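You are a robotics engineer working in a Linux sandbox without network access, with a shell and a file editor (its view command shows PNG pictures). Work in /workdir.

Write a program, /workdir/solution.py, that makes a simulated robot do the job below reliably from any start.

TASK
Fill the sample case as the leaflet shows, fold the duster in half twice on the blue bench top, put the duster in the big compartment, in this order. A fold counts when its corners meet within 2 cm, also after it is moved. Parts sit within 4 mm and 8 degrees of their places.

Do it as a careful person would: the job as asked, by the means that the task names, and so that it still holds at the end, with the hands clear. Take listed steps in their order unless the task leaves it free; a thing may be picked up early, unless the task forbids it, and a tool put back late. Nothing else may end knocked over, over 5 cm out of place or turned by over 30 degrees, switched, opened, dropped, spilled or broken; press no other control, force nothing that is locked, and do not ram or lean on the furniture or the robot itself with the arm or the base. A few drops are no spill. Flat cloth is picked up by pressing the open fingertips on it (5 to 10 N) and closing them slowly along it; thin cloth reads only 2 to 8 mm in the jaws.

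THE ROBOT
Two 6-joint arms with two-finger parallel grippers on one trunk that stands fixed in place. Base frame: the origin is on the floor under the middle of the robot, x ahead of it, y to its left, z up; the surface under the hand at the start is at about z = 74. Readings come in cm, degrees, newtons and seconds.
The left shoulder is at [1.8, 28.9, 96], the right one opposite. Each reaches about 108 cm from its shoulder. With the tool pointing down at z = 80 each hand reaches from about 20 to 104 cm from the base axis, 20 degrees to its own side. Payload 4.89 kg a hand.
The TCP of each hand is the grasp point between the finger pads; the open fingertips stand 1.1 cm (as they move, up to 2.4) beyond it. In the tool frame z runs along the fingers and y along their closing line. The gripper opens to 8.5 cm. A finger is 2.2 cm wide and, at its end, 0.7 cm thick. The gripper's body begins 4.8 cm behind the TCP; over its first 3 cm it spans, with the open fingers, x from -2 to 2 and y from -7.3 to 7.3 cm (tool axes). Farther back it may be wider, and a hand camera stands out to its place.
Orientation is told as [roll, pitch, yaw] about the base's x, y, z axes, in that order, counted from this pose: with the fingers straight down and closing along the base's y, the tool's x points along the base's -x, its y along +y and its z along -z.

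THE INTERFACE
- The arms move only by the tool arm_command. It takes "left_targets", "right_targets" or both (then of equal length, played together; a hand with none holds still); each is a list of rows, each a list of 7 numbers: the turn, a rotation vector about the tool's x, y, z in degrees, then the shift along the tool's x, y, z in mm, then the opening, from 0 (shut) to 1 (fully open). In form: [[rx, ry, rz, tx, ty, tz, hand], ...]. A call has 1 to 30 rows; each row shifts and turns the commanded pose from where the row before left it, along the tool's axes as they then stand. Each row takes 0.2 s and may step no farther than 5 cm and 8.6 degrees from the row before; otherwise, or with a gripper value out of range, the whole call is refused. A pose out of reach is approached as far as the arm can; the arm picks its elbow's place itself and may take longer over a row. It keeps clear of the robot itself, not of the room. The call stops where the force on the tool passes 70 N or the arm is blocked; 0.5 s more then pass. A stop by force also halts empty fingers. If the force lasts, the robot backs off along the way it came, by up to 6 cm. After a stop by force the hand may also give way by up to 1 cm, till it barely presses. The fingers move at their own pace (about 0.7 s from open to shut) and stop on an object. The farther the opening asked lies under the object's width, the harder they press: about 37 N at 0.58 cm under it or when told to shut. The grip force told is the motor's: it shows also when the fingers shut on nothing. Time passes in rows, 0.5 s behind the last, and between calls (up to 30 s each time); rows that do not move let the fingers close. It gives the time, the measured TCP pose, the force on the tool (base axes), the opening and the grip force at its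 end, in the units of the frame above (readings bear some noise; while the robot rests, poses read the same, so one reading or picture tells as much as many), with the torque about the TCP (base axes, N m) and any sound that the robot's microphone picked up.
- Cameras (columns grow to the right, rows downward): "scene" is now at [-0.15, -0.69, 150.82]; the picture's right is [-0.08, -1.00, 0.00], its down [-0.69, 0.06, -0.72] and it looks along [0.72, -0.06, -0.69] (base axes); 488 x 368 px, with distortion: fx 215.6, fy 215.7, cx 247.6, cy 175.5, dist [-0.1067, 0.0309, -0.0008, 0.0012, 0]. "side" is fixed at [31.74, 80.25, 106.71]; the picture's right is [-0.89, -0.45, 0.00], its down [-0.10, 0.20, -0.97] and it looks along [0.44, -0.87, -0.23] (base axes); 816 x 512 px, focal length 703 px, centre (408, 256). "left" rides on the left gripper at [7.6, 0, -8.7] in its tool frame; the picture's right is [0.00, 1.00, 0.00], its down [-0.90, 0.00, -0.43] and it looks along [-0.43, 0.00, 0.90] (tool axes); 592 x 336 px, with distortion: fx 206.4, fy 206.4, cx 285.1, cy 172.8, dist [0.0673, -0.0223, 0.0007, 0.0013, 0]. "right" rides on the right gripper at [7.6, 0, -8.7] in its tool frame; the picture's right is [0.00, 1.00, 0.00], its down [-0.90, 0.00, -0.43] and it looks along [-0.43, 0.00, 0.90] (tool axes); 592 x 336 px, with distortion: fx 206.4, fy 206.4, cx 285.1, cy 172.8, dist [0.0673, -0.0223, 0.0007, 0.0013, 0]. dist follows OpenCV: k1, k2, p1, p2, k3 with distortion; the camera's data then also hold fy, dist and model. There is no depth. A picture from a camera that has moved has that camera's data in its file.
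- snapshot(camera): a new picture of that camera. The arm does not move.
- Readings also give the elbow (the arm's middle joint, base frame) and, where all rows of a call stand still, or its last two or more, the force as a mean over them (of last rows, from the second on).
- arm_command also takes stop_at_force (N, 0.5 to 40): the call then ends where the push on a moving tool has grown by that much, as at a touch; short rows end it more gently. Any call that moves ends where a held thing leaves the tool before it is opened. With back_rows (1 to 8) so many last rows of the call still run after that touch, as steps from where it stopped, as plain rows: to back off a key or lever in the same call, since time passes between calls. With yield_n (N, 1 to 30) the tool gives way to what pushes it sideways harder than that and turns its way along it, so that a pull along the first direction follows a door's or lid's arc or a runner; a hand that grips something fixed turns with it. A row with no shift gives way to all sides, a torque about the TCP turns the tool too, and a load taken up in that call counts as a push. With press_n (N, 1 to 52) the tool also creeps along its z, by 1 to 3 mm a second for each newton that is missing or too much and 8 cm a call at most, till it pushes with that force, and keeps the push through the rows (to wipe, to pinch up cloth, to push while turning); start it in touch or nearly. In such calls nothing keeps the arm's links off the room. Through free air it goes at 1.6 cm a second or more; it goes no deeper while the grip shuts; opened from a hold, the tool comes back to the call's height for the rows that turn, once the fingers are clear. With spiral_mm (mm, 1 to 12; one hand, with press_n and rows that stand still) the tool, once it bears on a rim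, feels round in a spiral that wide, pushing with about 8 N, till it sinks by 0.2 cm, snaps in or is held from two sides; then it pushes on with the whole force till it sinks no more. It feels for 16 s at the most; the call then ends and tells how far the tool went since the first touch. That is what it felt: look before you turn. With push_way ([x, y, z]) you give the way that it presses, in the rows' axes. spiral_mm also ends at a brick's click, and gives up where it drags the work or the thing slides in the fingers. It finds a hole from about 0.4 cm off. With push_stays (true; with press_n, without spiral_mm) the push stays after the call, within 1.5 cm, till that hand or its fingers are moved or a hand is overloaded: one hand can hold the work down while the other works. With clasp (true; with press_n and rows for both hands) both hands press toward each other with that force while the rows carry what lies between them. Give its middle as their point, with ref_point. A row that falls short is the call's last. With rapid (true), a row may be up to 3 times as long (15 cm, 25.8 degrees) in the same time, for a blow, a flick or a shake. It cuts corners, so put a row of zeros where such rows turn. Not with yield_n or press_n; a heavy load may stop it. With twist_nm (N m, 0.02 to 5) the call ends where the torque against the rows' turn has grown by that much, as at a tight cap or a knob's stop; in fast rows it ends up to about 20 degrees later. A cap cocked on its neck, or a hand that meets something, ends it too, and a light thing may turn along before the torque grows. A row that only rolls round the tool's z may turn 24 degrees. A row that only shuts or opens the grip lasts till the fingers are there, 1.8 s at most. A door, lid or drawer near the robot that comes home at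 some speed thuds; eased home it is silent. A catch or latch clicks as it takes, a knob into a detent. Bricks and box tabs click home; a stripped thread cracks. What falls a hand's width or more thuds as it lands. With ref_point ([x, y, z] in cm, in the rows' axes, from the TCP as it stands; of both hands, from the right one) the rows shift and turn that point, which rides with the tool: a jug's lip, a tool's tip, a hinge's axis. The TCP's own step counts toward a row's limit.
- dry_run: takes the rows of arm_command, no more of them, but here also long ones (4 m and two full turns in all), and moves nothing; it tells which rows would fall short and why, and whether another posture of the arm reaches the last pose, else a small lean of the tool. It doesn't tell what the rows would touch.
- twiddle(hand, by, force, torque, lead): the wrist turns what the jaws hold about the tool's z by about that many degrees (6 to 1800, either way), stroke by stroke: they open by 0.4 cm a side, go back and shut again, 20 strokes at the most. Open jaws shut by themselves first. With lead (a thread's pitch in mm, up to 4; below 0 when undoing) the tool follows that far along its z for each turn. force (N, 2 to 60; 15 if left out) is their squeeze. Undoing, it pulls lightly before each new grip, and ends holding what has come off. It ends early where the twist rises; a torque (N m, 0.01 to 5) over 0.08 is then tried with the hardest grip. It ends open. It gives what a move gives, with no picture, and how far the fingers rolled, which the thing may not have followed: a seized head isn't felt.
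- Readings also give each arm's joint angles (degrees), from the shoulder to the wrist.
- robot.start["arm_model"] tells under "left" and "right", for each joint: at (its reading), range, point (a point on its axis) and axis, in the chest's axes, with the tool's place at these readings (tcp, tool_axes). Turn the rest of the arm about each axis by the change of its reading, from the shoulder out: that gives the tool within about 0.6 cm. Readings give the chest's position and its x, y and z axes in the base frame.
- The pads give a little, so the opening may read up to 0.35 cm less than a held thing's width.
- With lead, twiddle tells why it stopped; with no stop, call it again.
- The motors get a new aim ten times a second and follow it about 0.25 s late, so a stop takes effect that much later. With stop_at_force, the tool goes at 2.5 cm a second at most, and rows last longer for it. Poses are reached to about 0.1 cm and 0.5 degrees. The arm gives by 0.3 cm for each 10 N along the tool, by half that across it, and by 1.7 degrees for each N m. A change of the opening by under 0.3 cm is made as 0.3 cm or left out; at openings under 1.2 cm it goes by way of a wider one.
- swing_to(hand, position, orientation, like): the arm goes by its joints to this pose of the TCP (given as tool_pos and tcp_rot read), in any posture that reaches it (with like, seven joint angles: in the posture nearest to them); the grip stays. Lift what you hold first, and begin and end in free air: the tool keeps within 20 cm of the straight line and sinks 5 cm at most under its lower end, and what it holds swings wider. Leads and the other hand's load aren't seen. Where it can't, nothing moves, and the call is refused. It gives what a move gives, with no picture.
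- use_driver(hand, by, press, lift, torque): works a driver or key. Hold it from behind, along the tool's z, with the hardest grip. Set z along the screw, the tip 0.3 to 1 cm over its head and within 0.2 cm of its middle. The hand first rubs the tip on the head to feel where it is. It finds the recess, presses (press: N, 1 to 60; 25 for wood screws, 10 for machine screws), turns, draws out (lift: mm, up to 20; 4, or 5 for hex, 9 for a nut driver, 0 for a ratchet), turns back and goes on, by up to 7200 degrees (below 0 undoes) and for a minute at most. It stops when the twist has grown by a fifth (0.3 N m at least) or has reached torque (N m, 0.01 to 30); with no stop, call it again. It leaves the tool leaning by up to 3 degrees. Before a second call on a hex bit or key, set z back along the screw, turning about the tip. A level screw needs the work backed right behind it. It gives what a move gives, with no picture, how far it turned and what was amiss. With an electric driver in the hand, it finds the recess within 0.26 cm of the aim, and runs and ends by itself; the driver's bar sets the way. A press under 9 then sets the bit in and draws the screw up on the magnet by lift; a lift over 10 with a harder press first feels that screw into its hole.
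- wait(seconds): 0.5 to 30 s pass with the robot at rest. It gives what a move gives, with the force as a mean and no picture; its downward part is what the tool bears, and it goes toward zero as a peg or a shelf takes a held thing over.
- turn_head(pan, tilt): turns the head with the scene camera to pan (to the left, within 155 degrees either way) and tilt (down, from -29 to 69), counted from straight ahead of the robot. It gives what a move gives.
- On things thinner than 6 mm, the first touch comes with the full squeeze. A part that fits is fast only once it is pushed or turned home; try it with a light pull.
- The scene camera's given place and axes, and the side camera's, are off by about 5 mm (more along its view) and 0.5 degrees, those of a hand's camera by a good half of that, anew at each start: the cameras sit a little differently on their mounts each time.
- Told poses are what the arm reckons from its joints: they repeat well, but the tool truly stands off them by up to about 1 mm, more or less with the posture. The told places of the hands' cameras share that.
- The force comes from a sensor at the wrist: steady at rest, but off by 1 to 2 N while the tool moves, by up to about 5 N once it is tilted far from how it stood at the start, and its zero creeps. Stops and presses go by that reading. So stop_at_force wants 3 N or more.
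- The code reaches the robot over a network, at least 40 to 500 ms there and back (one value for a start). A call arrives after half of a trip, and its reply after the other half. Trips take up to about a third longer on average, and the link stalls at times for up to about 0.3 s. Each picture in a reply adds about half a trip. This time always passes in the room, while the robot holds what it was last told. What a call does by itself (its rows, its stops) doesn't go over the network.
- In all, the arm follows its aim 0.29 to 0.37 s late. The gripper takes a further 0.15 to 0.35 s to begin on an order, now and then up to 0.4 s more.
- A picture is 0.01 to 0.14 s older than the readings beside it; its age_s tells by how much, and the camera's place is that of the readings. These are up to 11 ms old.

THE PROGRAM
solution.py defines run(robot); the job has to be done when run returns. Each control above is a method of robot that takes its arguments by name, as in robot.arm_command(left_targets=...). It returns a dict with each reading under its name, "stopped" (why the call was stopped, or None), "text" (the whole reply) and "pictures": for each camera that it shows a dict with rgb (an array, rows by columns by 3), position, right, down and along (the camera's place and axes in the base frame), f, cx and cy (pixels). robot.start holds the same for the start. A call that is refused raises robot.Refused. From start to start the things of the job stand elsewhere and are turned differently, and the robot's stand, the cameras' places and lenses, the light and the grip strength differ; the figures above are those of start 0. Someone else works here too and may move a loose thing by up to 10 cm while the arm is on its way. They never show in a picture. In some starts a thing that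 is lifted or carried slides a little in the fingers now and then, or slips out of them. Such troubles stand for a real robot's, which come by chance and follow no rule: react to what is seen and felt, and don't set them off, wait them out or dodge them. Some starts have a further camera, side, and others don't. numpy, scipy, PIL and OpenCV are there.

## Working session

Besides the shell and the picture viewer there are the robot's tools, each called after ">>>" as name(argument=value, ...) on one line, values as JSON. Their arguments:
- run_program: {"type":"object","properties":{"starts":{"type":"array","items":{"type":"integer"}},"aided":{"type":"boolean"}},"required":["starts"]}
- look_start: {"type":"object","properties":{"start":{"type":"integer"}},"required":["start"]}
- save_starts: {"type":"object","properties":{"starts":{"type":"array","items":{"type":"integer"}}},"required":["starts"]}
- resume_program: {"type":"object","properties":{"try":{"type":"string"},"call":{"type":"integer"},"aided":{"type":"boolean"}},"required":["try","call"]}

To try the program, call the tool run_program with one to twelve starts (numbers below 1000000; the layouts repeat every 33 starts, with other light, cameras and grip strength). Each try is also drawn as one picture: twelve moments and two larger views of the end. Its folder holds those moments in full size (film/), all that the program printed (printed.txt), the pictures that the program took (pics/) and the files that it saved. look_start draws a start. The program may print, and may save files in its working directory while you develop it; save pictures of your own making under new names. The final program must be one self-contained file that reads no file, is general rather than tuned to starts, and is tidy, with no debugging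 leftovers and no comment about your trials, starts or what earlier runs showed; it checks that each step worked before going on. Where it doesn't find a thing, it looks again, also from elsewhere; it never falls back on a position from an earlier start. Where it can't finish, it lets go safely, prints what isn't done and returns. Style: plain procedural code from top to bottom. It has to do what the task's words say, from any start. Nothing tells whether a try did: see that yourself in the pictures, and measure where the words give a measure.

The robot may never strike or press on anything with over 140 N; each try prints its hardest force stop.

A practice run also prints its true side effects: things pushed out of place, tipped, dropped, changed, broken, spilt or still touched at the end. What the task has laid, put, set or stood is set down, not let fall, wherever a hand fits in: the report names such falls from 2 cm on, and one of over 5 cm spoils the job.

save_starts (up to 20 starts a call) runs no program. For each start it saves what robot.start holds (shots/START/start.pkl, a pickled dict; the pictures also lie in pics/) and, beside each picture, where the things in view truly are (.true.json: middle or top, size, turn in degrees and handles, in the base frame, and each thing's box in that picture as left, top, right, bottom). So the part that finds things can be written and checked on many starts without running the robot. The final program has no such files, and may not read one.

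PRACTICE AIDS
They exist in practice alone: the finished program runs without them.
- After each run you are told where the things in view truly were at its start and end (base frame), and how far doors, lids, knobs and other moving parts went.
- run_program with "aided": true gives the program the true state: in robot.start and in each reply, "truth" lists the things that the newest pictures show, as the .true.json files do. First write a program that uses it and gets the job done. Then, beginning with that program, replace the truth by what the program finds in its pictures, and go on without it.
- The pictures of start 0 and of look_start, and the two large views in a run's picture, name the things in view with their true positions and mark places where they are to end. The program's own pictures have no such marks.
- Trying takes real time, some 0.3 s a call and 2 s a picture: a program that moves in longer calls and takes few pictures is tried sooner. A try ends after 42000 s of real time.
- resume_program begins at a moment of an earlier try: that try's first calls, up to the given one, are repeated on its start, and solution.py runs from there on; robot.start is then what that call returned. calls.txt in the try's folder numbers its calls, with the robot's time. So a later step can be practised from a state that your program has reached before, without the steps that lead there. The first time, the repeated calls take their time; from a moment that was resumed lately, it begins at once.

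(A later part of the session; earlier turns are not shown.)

```bash
cd /workdir; cat dev/parts.py
```

```text
# ---------------------------------------------------------------- surveying

def empty_pockets():
    return [name for name in PARTS if name not in state['seated']]


def refit_case(picture, stress=()):
    """Brings the case's place up to date. Returns the picture as it fits the case, or None if the case is not there."""
    case, error, share = fit_case([picture], state['case'], empty_pockets() + list(stress))
    log('   case', case, share, error)
    if share < 0.55:
        return None
    state['case'] = case
    return corrected(picture, error)


def survey(hand, y, x=69.0, z=112.0):
    """Looks down on the bench from high up, and notes where the case and the loose parts are."""
    park(OTHER[hand])
    travel(hand, leaning(hand, (x, y), z, 0.0, 8.0), opening=JAWS)
    picture = look(hand)
    if state['case'] is None or refit_case(picture) is None:
        case, score = spot_case(picture)
        case, _, share = fit_case([picture], case, empty_pockets())
        log('   spot case', case, score, share)
        if score > 0.45 and share > 0.6:
            state['case'] = case
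    if state['case'] is not None:
        for name in empty_pockets():
            part = spot_part(picture, name)
            if part is not None:
                state['parts'][name] = part
    return picture


def hand_for(y):
    return 'left' if y > 8 else 'right'


def find_case():
    state['case'], last = None, state['case']
    for y in ([] if last is None else [last[1]]) + [-10, 20, -40, 45, 5]:
        survey(hand_for(y), y)
        if state['case'] is not None:
            return True
    state['case'] = last
    return False


def find_part(name):
    for x, dy, z in ((69, -30, 112), (69, 0, 112), (82, -25, 102), (66, -25, 100), (80, 5, 100), (69, -55, 108), (69, 30, 108)):
        if name not in state['parts']:
            y = state['case'][1] + dy
            survey(hand_for(y), y, x, z)
    return state['parts'].get(name)


def calibrate(hand):
    """Finds how the hand's camera sits on its mount, from three views of the case."""
    park(OTHER[hand])
    target = np.array([min(state['case'][0], 78), np.clip(state['case'][1] * SIDE[hand], -10, 60) * SIDE[hand], BENCH])
    pictures = []
    for yaw, distance in ((-75, 30), (0, 42), (75, 30)):
        q = viewing(hand, target, yaw + bearing(target - shoulder(hand)) / 2, distance)
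        if q is not None:
            travel(hand, q, opening=JAWS)
            pictures.append(look(hand))
    if pictures:
        case, error, share = fit_case(pictures, state['case'], empty_pockets(), 0.3)
        log('calibrate', hand, len(pictures), case, error, share)
        if share > 0.7 and abs(error).max() < 1.5:
            state['case'], state['error'][hand] = case, state['error'][hand] + error


# ---------------------------------------------------------------- filling the case
# A hold is the place of a held part in the tool's axes and the tool's pitch against the part.

def hold_of(q, part):
    return axes(q).T @ (part[:3] - q[:3]), heading(q[3]) @ q[4:] - part[4]


def holding(hold, part):
    """The tool's pose that gives a held part this pose."""
    q = pose(part, part[2], part[3], heading(part[3]) * (hold[1] + part[4]))
    q[:3] -= axes(q) @ hold[0]
    return q


def held_part(hand, hold):
    q = where(hand)
    return np.array([*(q[:3] + axes(q) @ hold[0]), q[3], heading(q[3]) @ q[4:] - hold[1]])


def workable(hand, q):
    """Whether the hand can come down to this pose without its camera coming near the leaflet."""
    camera = q[:3] + axes(q) @ CAMERA
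    return camera[0] < max(q[0] + 4.5, 101) and all(reachable(hand, p, 80.2) for p in (q, shifted(q, dz=3), drawn_back(q, 9)))


def grasp_yaws(hand, part, pitch, twist=0, roll=0):
    """The yaws with which the hand can take the part, the one that leaves the wrist most room first."""
    poses = [tips_at(part, part[2], part[3] + twist + flip, 3.0, pitch, roll) for flip in (0, 180)]
    return [q[3] for q in sorted(poses, key=lambda q: abs(posture(hand, q)[3])) if workable(hand, q)]


def hover_shift(pitch):
    """How far beyond its pocket a part has to hover for the camera to see the pocket's near end."""
    return 1.6 if pitch < 15 else 0.0


def insertion(hand, name, pitch):
    """The yaw and the dip with which the hand can put the part in its pocket, or None."""
    for dip in (DIP, -DIP):
        for yaw in grasp_yaws(hand, seat(name), pitch):
            hover = tips_at(seat(name)[:2] + heading(yaw) * hover_shift(pitch), CARRY + 0.5, yaw, 1.2, pitch)
            entry = tips_at(seat(name), FOAM + 1.0, yaw, 1.2, pitch + dip)
            if pitch + dip < 37 and reachable(hand, hover, 80.2) and reachable(hand, entry, 80.2):
                return yaw, dip
    return None


def take(hand, name, part, yaw, pitch, roll=0, rise=0.15):
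    """Looks at the part from close by, feels for the surface beside it and grips it. Returns the hold, or None."""
    width, length, _ = SIZE[name]
    twist = np.radians(abs(wrap(yaw - part[3], 180)))
    across_jaws = length if twist > 1 else width
    opening = min(JAWS, length + 1.2 if twist > 1 else width / np.cos(twist) + 2.2 * np.tan(twist) + 1.6)
    park(OTHER[hand])
    travel(hand, drawn_back(tips_at(part, part[2], yaw, opening, pitch, roll), 9), opening=opening)
    seen = spot_part(look(hand), name)
    log('   seen', seen, 'for', part)
    state['parts'].pop(name, None)
    if seen is None:
        return None
    turn = wrap(seen[3] - part[3], 180)
    if np.linalg.norm(seen[:2] - part[:2]) > 2.0 or abs(turn) > 12:
        state['parts'][name] = seen
        return None
    q = tips_at(seen, seen[2], yaw + turn, opening, pitch, roll)
    go(hand, drawn_back(q, 3.5))
    go(hand, drawn_back(q, 0.5), stop_at_force=4)
    if where(hand)[2] < q[2] + 0.7:
        go(hand, shifted(q, dz=-1.1), step=0.25, stop_at_force=3.5)
    above = where(hand)[2] - q[2]
    log('   touch', above)
    if above > (0.45 if seen[2] == BENCH else 1.0):
        state['hindered'].add(name)
        go(hand, drawn_back(where(hand), 5))
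        return None
    q = shifted(q, dz=above + rise + finger_length(across_jaws) - finger_length(opening))
    go(hand, q)
    jaws([hand], 0.0)
    log('   gap', gap(hand))
    if not across_jaws - 0.35 < gap(hand) < across_jaws + (0.6 if twist < 0.1 else 1.5):
        let_go(hand, opening)
        return None
    return hold_of(where(hand), np.array([*seen[:2], seen[2] + above, q[3], 0.0]))


def let_go(hand, opening):
    jaws([hand], min(opening, JAWS))
    go(hand, shifted(where(hand), dz=3))


def carry(hand, hold, part):
    """Lifts the held part just over the case's rim and brings it to this pose. Returns whether it is still held."""
    width = gap(hand)
    now = held_part(hand, hold)
    go(hand, shifted(where(hand), dz=max(CARRY - now[2], 0)), holding(hold, part), step=4.0)
    return gap(hand) > width - 0.5


def set_down(hand, hold, name, part):
    """Lays the held part on the bench in this pose, by touch."""
    if carry(hand, hold, part + [0, 0, CARRY - BENCH, 0, 0]):
        q = holding(hold, part)
        if not go(hand, shifted(q, dz=1.2), stop_at_force=4):
            go(hand, shifted(q, dz=-1.0), step=0.25, stop_at_force=3.5)
        state['parts'][name] = part
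    let_go(hand, gap(hand) + 1.6)


def free_spot(near, suits, half=(5.5, 3.6)):
    """A pose for a part on a bare piece of the bench that suits the given test, or None."""
    picture = survey(hand_for(state['case'][1] - 8), state['case'][1] - 8)
    bare = np.uint8((likeness(picture, 'bench') > 0.5) & (picture['light'] > 105)) * picture['shown']
    cloth = np.uint8(likeness(picture, 'yellow') > 0.5)
    cloth = cv2.dilate(cv2.erode(cloth, np.ones((9, 9))), np.ones((35, 35)))
    footprint = np.stack(np.meshgrid(*(np.linspace(-h, h, int(h * 3)) for h in half)), -1)
    spots = [np.array([x, state['case'][1] + dy, BENCH, yaw, 0.0])
             for x in range(66, 92, 2) for dy in range(-56, 42, 2) for yaw in range(0, 180, 30)]
    for spot in sorted(spots, key=lambda spot: np.linalg.norm(spot[:2] - near[0]) + np.linalg.norm(spot[:2] - near[1]) + spot[0]):
        points = placed(spot[[0, 1, 3]], footprint)
        if points[..., 0].min() > 61.5 and sample(bare, project(picture, raised(points, BENCH))).all():
            ways = np.linspace(near, [spot[:2]] * 2, 30)
            if not sample(cloth, project(picture, raised(ways, BENCH + 2))).any() and suits(spot):
                return spot
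    return None


def rough_grasp(name, part):
    """Any way to take the part: the hand, its yaw, pitch and roll. None if there is none."""
    twists = (90, 0) if name in state['hindered'] else (0, 15, -15, 30, -30)
    options = [(twist, pitch, roll) for twist in twists for pitch in range(-35, 36, 5) for roll in (0, 8, -8, 16, -16, 24, -24)]
    for twist, pitch, roll in sorted(options, key=lambda o: twists.index(o[0]) / 2 + abs(o[1]) / 25 + abs(o[2]) / 5):
        for hand in (hand_for(part[1]), OTHER[hand_for(part[1])]):
            for yaw in grasp_yaws(hand, part, pitch, twist, roll):
                return hand, yaw, pitch, roll
    return None


def relay(name, part, suits, half=(5.5, 3.6)):
    """Brings the part to a bare spot that suits the given test. Returns whether it got there."""
    grasp = rough_grasp(name, part)
    state['hindered'].discard(name)
    if grasp is None:
        return False
    hand, yaw, pitch, roll = grasp
    twist = 90 * round(wrap(yaw - part[3], 180) / 90)
    spot = free_spot([part[:2], seat(name)[:2]], lambda spot: grasp_yaws(hand, spot, pitch, twist) and suits(spot), half)
    log('   relay', grasp, spot)
    hold = None if spot is None else take(hand, name, part, yaw, pitch, roll)
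    if hold is None:
        return False
    if roll:
        hold = np.array([0, 0, finger_length(gap(hand)) + 0.5]), pitch
    set_down(hand, hold, name, np.array([*spot[:3], grasp_yaws(hand, spot, pitch, twist)[0], 0.0]))
    if name in state['parts']:
        state['parts'][name] = spot
    return name in state['parts']


def set_upright(name):
    """Rolls a stick that lies on its side back onto its base, holding it by its ends."""
    def rollers(spot):
        return [(hand, yaw) for hand in HANDS[::-1] for yaw in grasp_yaws(hand, spot, 30, 90) if yaw in grasp_yaws(hand, spot, -40, 90)]

    part = find_part(name)
    if part is None or not relay(name, part, rollers, (7.0, 4.5)):
        return
    hand, yaw = rollers(state['parts'][name])[0]
    for first, last in ((-40, 30), (30, -40)):
        hold = take(hand, name, state['parts'][name], yaw, first)
        if hold is None:
            return
        middle = held_part(hand, hold) + [0, 0, 0.6, 0, 0]
        hold = hold_of(where(hand), middle)
        rolled = middle + [0, 0, 0, 0, last - first]
        go(hand, holding(hold, middle + [0, 0, 1.2, 0, 0]), holding(hold, rolled + [0, 0, 1.2, 0, 0]))
        go(hand, holding(hold, rolled), step=0.25, stop_at_force=3.5)
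        let_go(hand, JAWS)
        part = np.array([*middle[:2], BENCH, yaw + 90, 0.0])
        yaws = grasp_yaws(hand, part, 0)
        if not yaws or take(hand, name, part, yaws[0], 0) is None:
            return
        state['parts'][name] = np.array([*where(hand)[:2], BENCH, where(hand)[3], 0.0])
        upright = gap(hand) < ON_ITS_SIDE
        let_go(hand, 3.0)
        if upright:
            return


def dipped(goal, name, dip, inset, z, aside):
    """The part's pose with one end low at the height z, that end lying inset from its place in the pocket."""
    end = -np.sign(dip) * SIZE[name][1] / 2
    low = np.array([*placed(goal[[0, 1, 3]], (end - np.sign(end) * inset, aside)), z, goal[3], dip])
    return nudged(low, np.array([-end, 0, 0, 0, 0]))


def insert(hand, hold, name, yaw, dip):
    """Dips one end of the held part into its pocket, draws it against the pocket's end and levels it.

    Returns 'in', 'lost', or 'held' if the part has to be laid down and taken anew.
    """
    for aside in (0.0, 0.09, -0.09, 0.0):
        goal = seat(name)
        goal[3] = yaw + wrap(goal[3] - yaw, 180)
        if not carry(hand, hold, nudged(goal, np.array([hover_shift(hold[1]), 0, CARRY - FLOOR, 0, 0]))):
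            return 'lost'
        picture = look(hand)
        picture['shown'] *= distance_from(picture, name, held_part(hand, hold)) > 12
        picture = refit_case(picture, [name] * 2)
        if picture is None:
            return 'held'
        part, share = fit_part([picture], name, held_part(hand, hold), (0.5, 0.3, 0.15, 0.3, 4), 9)
        log('   in hand', part_axes(part).T @ (part[:3] - held_part(hand, hold)[:3]), (part - held_part(hand, hold))[3:], share, filled(picture, name, part))
        if share < 0.45 or abs(part[4]) > 10:
            return 'held'
        hold = hold_of(where(hand), part)
        goal = seat(name)
        goal[3] = yaw + wrap(goal[3] - yaw, 180)

        def aim(tilt, inset, z):
            return holding(hold, dipped(goal, name, tilt, inset, z, aside))

        go(hand, aim(dip, 0.4, FOAM + 1.4), aim(dip, 0.4, FOAM + 0.3))
        log('   entry', within(goal[[0, 1, 3]], where(hand)[:2]) - within(goal[[0, 1, 3]], aim(dip, 0.4, FOAM + 0.3)[:2]))
        stopped = go(hand, aim(dip, 0.4, FOAM - 0.45), step=0.25, stop_at_force=3.5)
        log('   dipped', within(goal[[0, 1, 3]], where(hand)[:2]) - within(goal[[0, 1, 3]], aim(dip, 0.4, FOAM + 0.3)[:2]), state['now'][hand + '_wrist_force'])
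        if not stopped:
            go(hand, aim(dip, -0.03, FOAM - 0.45), aim(dip / 2, -0.06, FOAM - 0.4))
            log('   half', state['now'][hand + '_wrist_force'])
            if not go(hand, aim(dip / 4, -0.06, FOAM - 0.4), aim(dip / 100, -0.06, FOAM - 0.3), step=0.2, stop_at_force=6):
                go(hand, aim(dip / 100, -0.03, FLOOR - 0.2), step=0.2, stop_at_force=3.5)
            log('   depth', FOAM - held_part(hand, hold)[2], held_part(hand, hold)[4], state['now'][hand + '_wrist_force'])
            if held_part(hand, hold)[2] < FOAM - 0.25:
                let_go(hand, SIZE[name][0] + 1.0)
                return 'in'
    return 'held'


def sits_well(hand, name, yaw):
    """Looks at the part's pocket from the side, where a part that is not fully down stands out."""
    views = [viewing(hand, seat(name)[:3], turn, 19, aside) for turn in (yaw, yaw + 180) for aside in (13, -13)]
    for q in sorted((q for q in views if q is not None), key=lambda q: abs(wrap(q[3] - yaw)) + q[0]):
        travel(hand, q)
        picture = look(hand)
        state['seated'].add(name)
        picture = refit_case(picture)
        state['seated'].discard(name)
        if picture is not None:
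            log('   check', filled(picture, name, seat(name)), overflow(picture, name))
            return filled(picture, name, seat(name)) > 0.45 and overflow(picture, name) < 0.12
    return False


def route(name, part):
    """The hand and its pitch that take the part from this pose straight to its pocket, or None."""
    for pitch in (0, 5, 10, -5, 15, -10, 20, -15, 25, -20, -25, 30):
        for hand in HANDS[::-1]:
            if grasp_yaws(hand, part, pitch) and insertion(hand, name, pitch):
                return hand, pitch
    return None


def put_in(name):
    """One go at bringing a part to its pocket. Returns whether it sits there."""
    part = find_part(name)
    log(name, part, '#%d' % state.get('n', 0), state['now']['time_s'])
    if part is None:
        return False
    way = route(name, part) if part[2] < BENCH + 0.3 and name not in state['hindered'] else None
    if way is None:
        relay(name, part, lambda spot: route(name, spot))
        return False
    hand, pitch = way
    log('   way', way, insertion(hand, name, pitch))
    rise = 0.55 - 0.004 * abs(pitch) if name in STICKS else 0.7
    hold = take(hand, name, part, grasp_yaws(hand, part, pitch)[0], pitch, rise=rise)
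    if hold is None:
        return False
    origin = held_part(hand, hold)
    if name in STICKS and gap(hand) > ON_ITS_SIDE:
        let_go(hand, 3.0)
        state['parts'][name] = origin
        set_upright(name)
        return False
    yaw, dip = insertion(hand, name, pitch)
    outcome = insert(hand, hold, name, yaw, dip)
    log('   outcome', outcome)
    if outcome == 'held':
        set_down(hand, hold, name, origin)
        find_case()
    return outcome == 'in' and sits_well(hand, name, yaw)


def fill_case():
    """Puts the parts in, in the leaflet's order. Returns those that it could not."""
    for _ in range(3):
        for name in empty_pockets():
            if any(put_in(name) for _ in range(8)):
                state['seated'].add(name)
        picture = refit_case(survey(hand_for(state['case'][1]), state['case'][1], z=104))
        if picture is not None:
            log('final', [round(filled(picture, name, seat(name)), 2) for name in PARTS])
            state['seated'] = {name for name in state['seated'] if filled(picture, name, seat(name)) > 0.3}
        if not empty_pockets():
            break
    return empty_pockets()
```

```bash
cd /workdir; cat dev/see.py dev/dbg.py dev/m1.py
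```

```text
def placed(frame, points):
    """Points given in a frame (x, y, yaw), in the base frame."""
    points = np.asarray(points, float)
    return frame[:2] + points[..., :1] * heading(frame[2]) + points[..., 1:2] * heading(frame[2] + 90)


def within(frame, points):
    """Points of the base frame, in a frame (x, y, yaw)."""
    return (np.asarray(points, float) - frame[:2]) @ np.stack([heading(frame[2]), heading(frame[2] + 90)], 1)


def raised(points, z):
    points = np.asarray(points, float)
    return np.concatenate([points, np.full_like(points[..., :1], z)], -1)


def rectangle(half):
    return np.array([[1, 1], [-1, 1], [-1, -1], [1, -1]]) * half


def sample(image, pixels):
    pixels = np.asarray(pixels, np.float32)
    return cv2.remap(image, pixels[..., 0], pixels[..., 1], cv2.INTER_LINEAR, borderValue=0)


def corrected(picture, error):
    """The picture with its camera shifted along and turned about the camera's own axes."""
    frame = np.stack([picture[k] for k in ('right', 'down', 'along')], 1)
    turned = frame @ Rotation.from_rotvec(error[3:], degrees=True).as_matrix()
    return {**picture, 'position': picture['position'] + frame @ error[:3],
            'right': turned[:, 0], 'down': turned[:, 1], 'along': turned[:, 2]}


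def balanced(picture, gain):
    """The picture with its colours balanced on the bench top; where that is out of view, by the given gain."""
    colours = plan_view(picture, picture['rgb'], (62, picture['position'][1] - 30), (40, 60), 0.5, BENCH)
    colours = colours.reshape(-1, 3).astype(np.float32)
    blue = colours[(colours[:, 2] > 1.3 * colours[:, 0]) & (colours[:, 2] > 1.15 * colours[:, 1]) & (colours[:, 2] > 80)]
    if len(blue) > 600:
        gain = np.float32(COLOUR['bench'] / np.median(blue, 0))
    colours = picture['rgb'] * gain
    shares = colours / np.maximum(colours.sum(-1, keepdims=True), 1)
    off = {}
    for name, colour in COLOUR.items():
        tones = np.float32([colour, np.minimum(colour, 255 * gain)])
        off[name] = np.minimum(*(np.hypot(shares[..., 0] - tone[0], shares[..., 1] - tone[1])
                                 for tone in tones / tones.sum(1, keepdims=True)))
    return {**picture, 'gain': gain, 'colours': colours, 'light': colours.mean(-1), 'off': off}


def past_fingers(picture, opening):
    """Marks the pixels of a hand camera's picture that the fingers leave free."""
    rows, columns = np.indices(picture['rgb'].shape[:2])
    below = rows - picture['cy'] - 18
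    shown = (below < 0) | (abs(columns - picture['cx']) > 28 + 9 * opening + 1.7 * below)
    shown[:5], shown[-5:], shown[:, :5], shown[:, -5:] = 0, 0, 0, 0
    return np.uint8(shown)


def look(hand):
    picture = corrected(call('snapshot', camera=hand)['pictures'][hand], state['error'][hand])
    picture = balanced(picture, state['gain'][hand])
    state['gain'][hand] = picture['gain']
    return {**picture, 'shown': past_fingers(picture, gap(hand))}


def likeness(picture, name):
    """How much each pixel has the colour of this thing, from 0 to 1."""
    off = dict(picture['off'])
    own = off.pop(name if name in off else 'white')
    dim, bright = {'white': (140, 205), 'remote': (140, 205), 'battery pack': (65, 115), 'foam': (65, 115),
                   'shaded label': (30, 90)}.get(name, (30, 50))
    return (np.clip(0.5 + (np.min(list(off.values()), 0) - own) / 0.04, 0, 1)
            * np.clip((picture['light'] - dim) / (bright - dim), 0, 1))


def find_edges(picture, like, ends, reach):
    """Looks across short lines (their ends in pixels, the thing on their right) for the thing's edge.

    Returns the pixels of the edge, and for which of the lines it was found.
    """
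    middle, along = ends.mean(1), ends[:, 1] - ends[:, 0]
    outward = along[:, ::-1] * [1, -1] / np.maximum(np.linalg.norm(along, axis=1, keepdims=True), 1e-9)
    steps = np.arange(-reach - 2.5, reach + 2.6, 0.5)
    lines = middle[:, None] + steps[:, None] * outward[:, None]
    colours, inside = sample(picture['colours'], lines), sample(like, lines)
    slope = np.linalg.norm(colours[:, 7:-3] - colours[:, 3:-7], axis=-1)
    drop = inside[:, 1:-9] - inside[:, 9:-1]
    peak = (slope * np.clip(drop, 0, 0.4))[:, 1:-1].argmax(1) + 1
    k = np.arange(len(ends))
    before, top, after = (slope[k, peak + d] for d in (-1, 0, 1))
    offset = steps[peak + 5] + 0.25 * np.clip((after - before) / np.maximum(2 * top - before - after, 1e-6), -2, 2)
    in_view = ((lines > 1) & (lines < np.array(like.shape[::-1]) - 2)).all((1, 2))
    return middle + offset[:, None] * outward, in_view & (drop[k, peak] > 0.2) & (top > 15)


def edge_misses(ends, pixels):
    along = ends[:, 1] - ends[:, 0]
    rel = pixels - ends.mean(1)
    return (rel[:, 0] * along[:, 1] - rel[:, 1] * along[:, 0]) / np.maximum(np.linalg.norm(along, axis=1), 1e-9)


def robust_fit(misses, x, scale):
    """Least squares that heeds wide misses little. The last misses, one for each unknown, are kept in full."""
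    for _ in range(6):
        now = misses(x)
        slopes = np.stack([(misses(x + step) - now) / 1e-3 for step in np.eye(len(x)) * 1e-3], 1)
        weights = 1 / np.sqrt(1 + (now / scale) ** 2)
        weights[-len(x):] = 1
        x = x - np.linalg.lstsq(slopes * weights[:, None], now * weights, rcond=None)[0]
    return x


def cut_up(a, b, count):
    points = np.linspace(a, b, count + 1)
    return np.stack([points[:-1], points[1:]], 1)


# ---------------------------------------------------------------- the case

def pocket(name):
    half = COMPARTMENT if name == 'duster' else (np.array(SIZE[name][:2]) + PLAY) / 2
    return PLACE[name] + rectangle(half)


def foam_edges(empty):
    """The foam's edges round the big compartment and the empty pockets, as short lines in the case's frame."""
    lines = []
    for name in ('duster', *empty):
        corners = pocket(name)
        for k in (3, 0) if name == 'duster' else range(4):
            a, b = corners[k], corners[(k + 1) % 4]
            lines.append(cut_up(a + 0.25 * unit(b - a), b - 0.25 * unit(b - a), max(4, int(np.linalg.norm(b - a) * 1.2))))
    return np.concatenate(lines)


def fit_case(pictures, case, empty, doubt=0.15):
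    """Fits the case, and within the given doubt the camera's error, to the foam's edges.

    Returns the case, the error and the share of the edges in view that lie where they should.
    """
    lines = foam_edges(empty)
    likes = [likeness(picture, 'foam') for picture in pictures]

    def drawn(x):
        return [project(corrected(picture, x[3:]), raised(placed(case + x[:3], lines), FOAM)) for picture in pictures]

    def misses(x):
        return np.concatenate([edge_misses(ends[good], pixels[good]) for ends, (pixels, good) in zip(drawn(x), found)]
                              + [x[:3] / 10, x[3:] / doubt])

    x = np.zeros(9)
    for reach in (7, 3, 2):
        shown = [sample(picture['shown'], ends).all(1) for picture, ends in zip(pictures, drawn(x))]
        found = [find_edges(*given, reach) for given in zip(pictures, likes, drawn(x))]
        found = [(pixels, good & visible) for (pixels, good), visible in zip(found, shown)]
        x = robust_fit(misses, x, reach / 4)
    return case + x[:3], x[3:], (abs(misses(x)[:-9]) < 0.8).sum() / max(sum(map(np.sum, shown)), 25)


def spot_case(picture):
    """The case's rough place, from the pattern of its foam, and how well that pattern fits."""
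    cell, origin, half = 0.4, np.array([45.0, picture['position'][1] - 55]), 54
    grey = plan_view(picture, likeness(picture, 'foam') - np.float32(picture['colours'].max(-1) < 90), origin, (80, 110), cell, FOAM)
    best = (-1.0, None)
    for yaw in range(0, 360, 3):
        pattern = np.zeros((2 * half + 1,) * 2, np.float32)
        for corners, value in [(rectangle(CASE), -1), (rectangle(CASE - 0.7), 1)] + [(pocket(name), -1) for name in PLACE]:
            polygon = placed(np.array([0, 0, yaw]), corners)[:, ::-1] / cell + half
            cv2.fillConvexPoly(pattern, np.int32(polygon * 16), value, shift=4)
        _, score, _, at = cv2.minMaxLoc(cv2.filter2D(grey, -1, pattern / abs(pattern).sum(), borderType=cv2.BORDER_CONSTANT))
        if score > best[0]:
            best = score, np.array([*(origin + cell * np.array(at[::-1])), yaw])
    return best[::-1]


# ---------------------------------------------------------------- the parts
# A part's pose is the middle of its underside, the bearing of its length, and the rise of its front end in degrees.

def part_axes(part):
    return Rotation.from_euler('yz', [-part[4], part[3]], degrees=True).as_matrix()


def in_hand(part):
    return part[2] > CARRY - 0.8


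def shape(name, part):
    """The corners of what stands out of a part, in its own axes.

    That is a stick's body, the battery's label, and the remote's top face (in the hand, its body).
    """
    width, length, height = SIZE[name]
    if name == 'battery pack':
        return raised(rectangle(LABEL), height)
    if name == 'remote':
        return np.concatenate([raised(rectangle((length / 2, width / 2)), z) for z in ((height, 0) if in_hand(part) else (height,))])
    hidden = FOAM - FLOOR if abs(part[2] - FLOOR) < 0.2 and np.linalg.norm(within(state['case'], part[:2]) - PLACE[name]) < 1 else 0
    section = [(0, height - DOME) + heading(angle) * (width / 2, DOME) for angle in range(0, 181, 30)]
    section += [(-width / 2, hidden), (width / 2, hidden)]
    return np.array([(end * length / 2, *corner) for end in (1, -1) for corner in section])


def nudged(part, x):
    return part + [*(part_axes(part) @ x[:3]), *x[3:]]


def outline(picture, name, part):
    """The part's outline in a picture, as short lines in the part's own axes."""
    corners = shape(name, part)
    pixels = project(picture, part[:3] + corners @ part_axes(part).T)
    hull = cv2.convexHull(np.float32(pixels), returnPoints=False).ravel()
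    return np.concatenate([cut_up(corners[a], corners[b], int(np.clip(np.linalg.norm(pixels[a] - pixels[b]) / 3, 1, 8)))
                           for a, b in zip(hull, np.roll(hull, -1))])


def fit_part(pictures, name, part, doubt, first=5):
    """Fits a part's pose to its outline; doubt is along, across and up, then in bearing and rise.

    Returns the pose and the share of the outline that lies where it should.
    """
    likes = [likeness(picture, 'shaded label' if name == 'battery pack' and in_hand(part) else name) for picture in pictures]

    def drawn(x):
        moved = nudged(part, x[:5])
        return [project(picture, moved[:3] + own @ part_axes(moved).T) for picture, own in zip(pictures, lines)]

    def misses(x):
        return np.concatenate([edge_misses(ends[good], pixels[good]) - x[5] for ends, (pixels, good) in zip(drawn(x), found)]
                              + [x / (*doubt, 0.3)])

    x = np.zeros(6)
    for reach in (first, 3, 2):
        lines = [outline(picture, name, nudged(part, x[:5])) for picture in pictures]
        found = [find_edges(*given, reach) for given in zip(pictures, likes, drawn(x))]
        x = robust_fit(misses, x, reach / 3)
    return nudged(part, x[:5]), (abs(misses(x)[:-6]) < 1.0).sum() / sum(map(len, lines))


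def distance_from(picture, name, part):
    """For each pixel, how many pixels it lies outside the part's outline."""
    outside = np.ones(picture['light'].shape, np.uint8)
    pixels = project(picture, part[:3] + shape(name, part) @ part_axes(part).T)
    cv2.fillConvexPoly(outside, cv2.convexHull(np.int32(pixels * 16)), 0, shift=4)
    return cv2.distanceTransform(outside, cv2.DIST_L2, 3)


def filled(picture, name, part):
    """The share of the part's outline that has the part's colour."""
    return cv2.mean(np.uint8(likeness(picture, name) > 0.5), np.uint8(distance_from(picture, name, part) == 0))[0]


def level_at(xy, name):
    """The height of what a part at this place lies on."""
    uv = within(state['case'], xy)
    if (abs(uv) > CASE).any():
        return BENCH
    sunk = (abs(uv - PLACE['duster']) < COMPARTMENT).all() or np.linalg.norm(uv - PLACE[name]) < 0.5
    return FLOOR if sunk else FOAM


def spot_part(picture, name):
    """The part's pose if this picture shows it on the bench or on the case, else None."""
    mask = cv2.morphologyEx(np.uint8(likeness(picture, name) > 0.5), cv2.MORPH_CLOSE, np.ones((3, 3)))
    bench = likeness(picture, 'bench')
    width, length = 2 * LABEL[::-1] if name == 'battery pack' else SIZE[name][:2]
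    height = SIZE[name][2] * (1.0 if name == 'battery pack' else 0.6)
    best = (0.0, None)
    for contour in cv2.findContours(mask, cv2.RETR_LIST, cv2.CHAIN_APPROX_NONE)[0]:
        if not 16 < len(contour) < 500:
            continue
        level = level_at(unproject(picture, contour, BENCH + height).mean(0), name)
        middle, sides, angle = cv2.minAreaRect(np.float32(unproject(picture, contour, level + height)))
        if not (0.45 * width < min(sides) < width + 1.6 and 0.7 * length < max(sides) < length + 2.0):
            continue
        frame = np.array([*middle, angle + 90 * (sides[1] > sides[0])])
        ring = placed(frame, [heading(a) * (np.array(SIZE[name][1::-1]) / 2 + 2.0) for a in range(0, 360, 15)])
        on_bench = sample(bench, project(picture, raised(ring, BENCH))[None])[0] > 0.5
        on_case = (abs(within(state['case'], ring)) < CASE + 0.5).all(1)
        lettering = (abs(within(state['case'], middle) - PLACE['duster']) < (5.0, 1.0)).all() and name not in STICKS[:-1]
        if (on_bench | on_case).mean() < 0.5 or lettering or not 50 < middle[0] < 120:
            continue
        part, share = fit_part([picture], name, np.array([*middle, level, frame[2], 0.0]), (1, 1, 0.05, 10, 0.5))
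        if DEBUG: print(name, part, share, filled(picture, name, part))
        if share > max(best[0], 0.4) and filled(picture, name, part) > 0.4:
            best = share, part
    return best[1]


def seat(name):
    """The part's pose in its pocket."""
    return np.array([*placed(state['case'], PLACE[name]), FLOOR, state['case'][2] + 90, 0.0])


def overflow(picture, name):
    """The cm2 of the part's colour that show outside of where the part would be seen if it sat in its pocket."""
    pixel = (seat(name)[:3] - picture['position']) @ picture['along'] / picture['f']
    away = distance_from(picture, name, seat(name)) * pixel
    rim = (away > 0.12 + pixel) & (away < 1.0)
    for other in STICKS:
        if other != name:
            rim &= distance_from(picture, other, seat(other)) > 3
    return (likeness(picture, name)[rim] > 0.6).sum() * pixel ** 2

import pickle, time, os
T0 = time.time()
def log(*a):
    with open('log.txt', 'a') as f:
        print(*[np.round(x, 2).tolist() if isinstance(x, (np.ndarray, float)) else x for x in a], file=f)
def truth(name):
    return [t for t in state['now'].get('truth') or [] if t['name'] == name]
def duster():
    t = truth('duster'); return t[0] if t else None
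def tcorners():
    return np.array(duster()['own_corners'])
def rep(tag, *hands):
    st = state['now']; d = duster()
    log(tag, '#%d' % state.get('n', 0), 't', st['time_s'], 'real', int(time.time() - T0), *[x for h in hands for x in (h[0], np.round(where(h), 1), 'F', st[h + '_wrist_force'], 'gap', gap(h))], (st['stopped'] or '')[:20], d and (d['own_corners'], d['lies_open'], d.get('top_z')))
_call = call
def call(name, **kw):
    r = _call(name, **kw)
    state['n'] = state.get('n', 0) + 1
    if name == 'snapshot':
        pickle.dump({'pic': r['pictures'][kw['camera']], 'now': {k: v for k, v in state['now'].items() if k not in ('pictures', 'text', 'arm_model')}, 'error': dict(state['error']), 'case': state['case']}, open('s%03d_%s.pkl' % (state['n'], kw['camera']), 'wb'))
    if r.get('stopped') and 'as much as was asked' not in r['stopped']: log('   stopped:', r['stopped'][:100].replace('the force on the tool changed by as much as was asked','touch').split(';')[0])
    return r
DEBUG = 0
def init(robot):
    state.update(robot=robot, now=dict(robot.start), case=None, parts={}, seated=set(), hindered=set(),
                 error={h: np.zeros(6) for h in HANDS}, gain={h: np.ones(3, np.float32) for h in HANDS})
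    state['opening'] = {h: (robot.start[h + '_finger_gap'] if robot.start[h + '_grip_force'] < 5 else 0) for h in HANDS}

def run(robot):
    init(robot)
    find_case()
    for hand in HANDS:
        calibrate(hand)
    log('left over', fill_case(), state['now']['time_s'], int(time.time() - T0))
```

```bash
cd /workdir; cat runs/009_start22/log.txt | cut -c1-170 | head -150
```

```text
   spot case [77.02, 7.62, 186.36] 0.77 0.97
calibrate left 3 [77.34, 7.66, 186.22] [0.16, -0.35, 0.41, -0.34, -0.14, -0.06] 1.0
calibrate right 3 [77.4, 7.72, 186.32] [0.07, -0.34, 0.59, -0.37, -0.17, -0.08] 1.0
red [67.55, -42.71, 74.0, 2.63, -0.01] #17 32.9
   way ('right', 20) (np.float64(456.3163224089567), 9.0)
   seen [67.68, -42.51, 73.99, 2.34, -0.11] for [67.55, -42.71, 74.0, 2.63, -0.01]
   touch 0.01
   gap 0.0
   case [77.35, 7.49, 186.37] 1.0 [-0.0, -0.05, 0.07, 0.02, -0.05, -0.03]
red [63.84, -48.29, 74.0, 5.29, 0.0] #28 49.8
   way ('right', 20) (np.float64(456.3726263540159), 9.0)
   seen [63.77, -48.41, 73.99, 5.0, -0.12] for [63.84, -48.29, 74.0, 5.29, 0.0]
   touch 0.02
   gap 1.16
   case [77.48, 7.62, 186.46] 1.0 [-0.0, 0.05, -0.05, -0.05, -0.01, -0.01]
   in hand [-0.04, -0.02, -0.19] [-0.01, -3.89] 0.85 0.67
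   entry [-0.1, 0.0]
   dipped [0.04, -0.02] [-0.7, -0.3, -0.7]
   half [-0.4, -0.7, -0.6]
   depth 0.59 0.01 [0.1, -0.6, -0.5]
   outcome in
   case [77.39, 7.64, 186.31] 1.0 [-0.0, 0.03, -0.06, -0.07, -0.04, -0.02]
   check 0.89 0.0
orange [67.02, -24.67, 74.0, 5.89, -0.0] #46 76.4
   way ('right', 5) (np.float64(456.3068749081066), 9.0)
   seen [66.94, -24.67, 73.99, 5.93, -0.07] for [67.02, -24.67, 74.0, 5.89, -0.0]
   touch -0.01
   gap 1.16
   case [77.43, 7.59, 186.37] 1.0 [-0.0, 0.04, -0.07, -0.01, -0.03, -0.02]
   in hand [-0.02, 0.02, -0.09] [-0.12, 0.75] 0.91 0.88
   entry [-0.01, -0.02]
   dipped [-0.0, -0.02] [-0.1, 0.0, -0.4]
   half [-0.4, -0.1, -0.7]
   depth 0.66 0.05 [-0.4, -0.3, 0.4]
   outcome in
   case [77.37, 7.62, 186.23] 1.0 [-0.0, 0.02, -0.05, -0.07, -0.04, -0.02]
   check 0.96 0.0
yellow [65.56, -15.94, 74.0, 17.72, -0.01] #64 103.4
   way ('right', 0) (np.float64(456.2253747895152), 9.0)
   seen [65.47, -15.92, 73.99, 17.95, -0.06] for [65.56, -15.94, 74.0, 17.72, -0.01]
   touch -0.01
   gap 1.16
   stopped: stopped in row 11 (right hand): the held thing left the tool
   outcome lost
   case [77.38, 7.41, 186.23] 0.95 [-0.0, -0.04, 0.06, 0.01, -0.05, -0.03]
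yellow [79.82, -3.52, 75.3, 81.15, -0.02] #74 121.8
   case [77.37, 7.6, 186.2] 0.96 [-0.0, -0.01, 0.02, 0.01, -0.02, -0.01]
   relay ('right', np.float64(81.14804020810533), 0, 0) [68.0, -14.4, 74.0, 0.0, 0.0]
   seen [79.71, -3.53, 75.29, 81.18, -0.04] for [79.82, -3.52, 75.3, 81.15, -0.02]
   touch -0.02
   gap 1.16
yellow [68.0, -14.4, 74.0, 0.0, 0.0] #88 144.9
   way ('right', 0) (np.float64(456.204198562824), 9.0)
   seen [67.96, -14.33, 73.99, 179.57, 0.06] for [68.0, -14.4, 74.0, 0.0, 0.0]
   touch 0.02
   gap 1.16
   case [77.41, 7.57, 186.32] 1.0 [-0.0, 0.04, -0.09, -0.01, -0.01, -0.01]
   in hand [0.02, -0.02, -0.03] [-0.2, 1.06] 0.85 0.95
   entry [0.01, 0.02]
   dipped [-0.03, -0.05] [-0.3, -0.5, 0.1]
   half [-0.4, -0.3, 0.0]
   depth 0.52 -0.24 [0.2, -0.1, 0.6]
   outcome in
   case [77.37, 7.58, 186.22] 0.99 [-0.0, 0.03, -0.06, -0.06, -0.03, -0.01]
   check 0.96 0.0
green [75.02, -19.67, 74.0, 96.37, 0.01] #106 168.8
   way ('right', 0) (np.float64(456.21720220125974), 9.0)
   seen [75.07, -19.86, 73.99, 96.55, -0.05] for [75.02, -19.67, 74.0, 96.37, 0.01]
   touch 0.0
   gap 1.16
   case [77.37, 7.57, 186.35] 0.99 [-0.0, 0.04, -0.09, -0.03, -0.01, -0.01]
   in hand [0.06, -0.04, -0.04] [-0.08, 1.08] 0.82 0.76
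   entry [0.11, 0.07]
   dipped [0.01, -0.08] [-0.3, 0.1, 0.1]
   half [-0.1, 0.1, -0.1]
   depth 0.54 0.08 [-0.4, 0.4, 1.4]
   outcome in
   case [77.37, 7.55, 186.12] 1.0 [-0.0, 0.04, -0.09, -0.05, -0.03, -0.01]
   check 0.97 0.0
blue [63.25, -31.03, 74.0, 132.0, -0.02] #124 193.8
   way ('right', 0) (np.float64(456.12106171640585), 9.0)
   seen [63.15, -31.23, 74.0, 132.06, 0.02] for [63.25, -31.03, 74.0, 132.0, -0.02]
   touch 0.01
   gap 1.16
   case [77.36, 7.53, 186.31] 1.0 [-0.0, 0.04, -0.08, -0.04, -0.06, -0.03]
   in hand [0.1, 0.03, -0.06] [0.02, 0.93] 0.94 0.79
   entry [-0.01, -0.0]
   dipped [-0.03, 0.02] [-0.3, -0.3, 0.5]
   half [0.1, -0.1, -0.5]
   depth 0.55 0.03 [0.0, 0.0, 0.5]
   outcome in
   case [77.34, 7.51, 186.03] 1.0 [-0.0, 0.03, -0.07, -0.02, 0.01, 0.0]
   check 0.87 0.0
purple [72.82, -34.82, 74.0, 43.54, 0.01] #142 221.7
   way ('right', 0) (np.float64(456.02778853016173), 9.0)
   seen [72.88, -35.01, 73.99, 43.41, -0.11] for [72.82, -34.82, 74.0, 43.54, 0.01]
   touch 0.01
   gap 1.16
   case [77.34, 7.52, 186.22] 1.0 [-0.0, 0.04, -0.08, -0.04, -0.05, -0.02]
   in hand [-0.14, -0.04, -0.04] [0.05, 1.2] 0.91 0.86
   entry [0.07, 0.1]
   dipped [0.02, 0.01] [0.3, 0.1, -0.5]
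   half [-0.1, -0.1, -0.7]
   depth 0.61 0.3 [0.0, -0.4, 0.7]
   outcome in
   case [77.32, 7.52, 186.0] 1.0 [-0.0, 0.03, -0.05, -0.02, -0.01, -0.0]
   check 0.95 0.0
pink [80.3, -16.93, 74.0, 119.0, 0.02] #160 249.1
   way ('right', 0) (np.float64(456.0022613549744), 9.0)
   seen [80.19, -16.91, 74.0, 118.91, 0.03] for [80.3, -16.93, 74.0, 119.0, 0.02]
   touch 0.02
   gap 1.16
   case [77.38, 7.48, 186.08] 1.0 [-0.0, 0.01, -0.02, -0.02, -0.02, -0.01]
   in hand [0.05, -0.08, -0.07] [-0.11, 0.0] 0.67 0.97
   entry [0.01, 0.01]
   dipped [0.01, -0.02] [-0.2, 0.3, 0.0]
   half [-0.1, 0.3, -0.3]
   depth 0.65 0.1 [0.0, -0.1, 0.8]
   outcome in
   case [77.3, 7.47, 186.02] 1.0 [-0.0, 0.04, -0.07, -0.02, -0.01, -0.01]
   check 0.98 0.0
white [65.74, -20.25, 74.0, 175.24, 0.0] #178 279.2
   way ('right', 0) (np.float64(456.0194946898905), 9.0)
   seen [65.65, -20.36, 73.99, 175.01, 0.07] for [65.74, -20.25, 74.0, 175.24, 0.0]
   touch 0.02
   gap 1.16
   case [77.33, 7.48, 186.04] 1.0 [-0.0, 0.02, -0.03, -0.01, -0.0, -0.0]
   in hand [0.0, 0.02, -0.07] [-0.0, 0.31] 0.85 0.62
   entry [-0.03, 0.0]
   dipped [-0.01, 0.02] [0.1, -0.3, -0.1]
   half [-0.5, -0.1, 0.1]
   depth 0.6 -0.29 [-0.4, -0.1, 1.2]
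   outcome in
   case [77.23, 7.45, 186.0] 1.0 [-0.0, 0.01, -0.02, -0.01, -0.02, -0.01]
   check 0.59 0.0
battery pack [87.33, -19.24, 74.0, 166.21, -0.0] #196 306.3
   way ('right', 0) (np.float64(456.0011058852633), 9.0)
   seen [87.34, -19.39, 73.99, 165.46, 0.09] for [87.33, -19.24, 74.0, 166.21, -0.0]
   touch 0.03
   gap 2.99
   case [77.29, 7.63, 186.19] 0.82 [0.0, 0.01, -0.02, 0.01, -0.01, -0.0]
   in hand [0.17, -0.04, -0.13] [-0.03, 0.06] 1.0 0.78
   entry [-0.03, 0.01]
   dipped [0.02, -0.01] [-0.1, 0.2, -0.3]
   half [-0.2, 1.0, -0.3]
   depth 0.47 0.16 [-0.1, 1.0, -0.4]
   outcome in
   case [77.16, 7.62, 186.3] 0.84 [-0.0, 0.01, -0.02, 0.0, -0.01, -0.0]
   check 0.9 5.52
   case [77.35, 7.41, 186.23] 0.89 [-0.0, -0.02, 0.03, 0.0, -0.02, -0.02]
```

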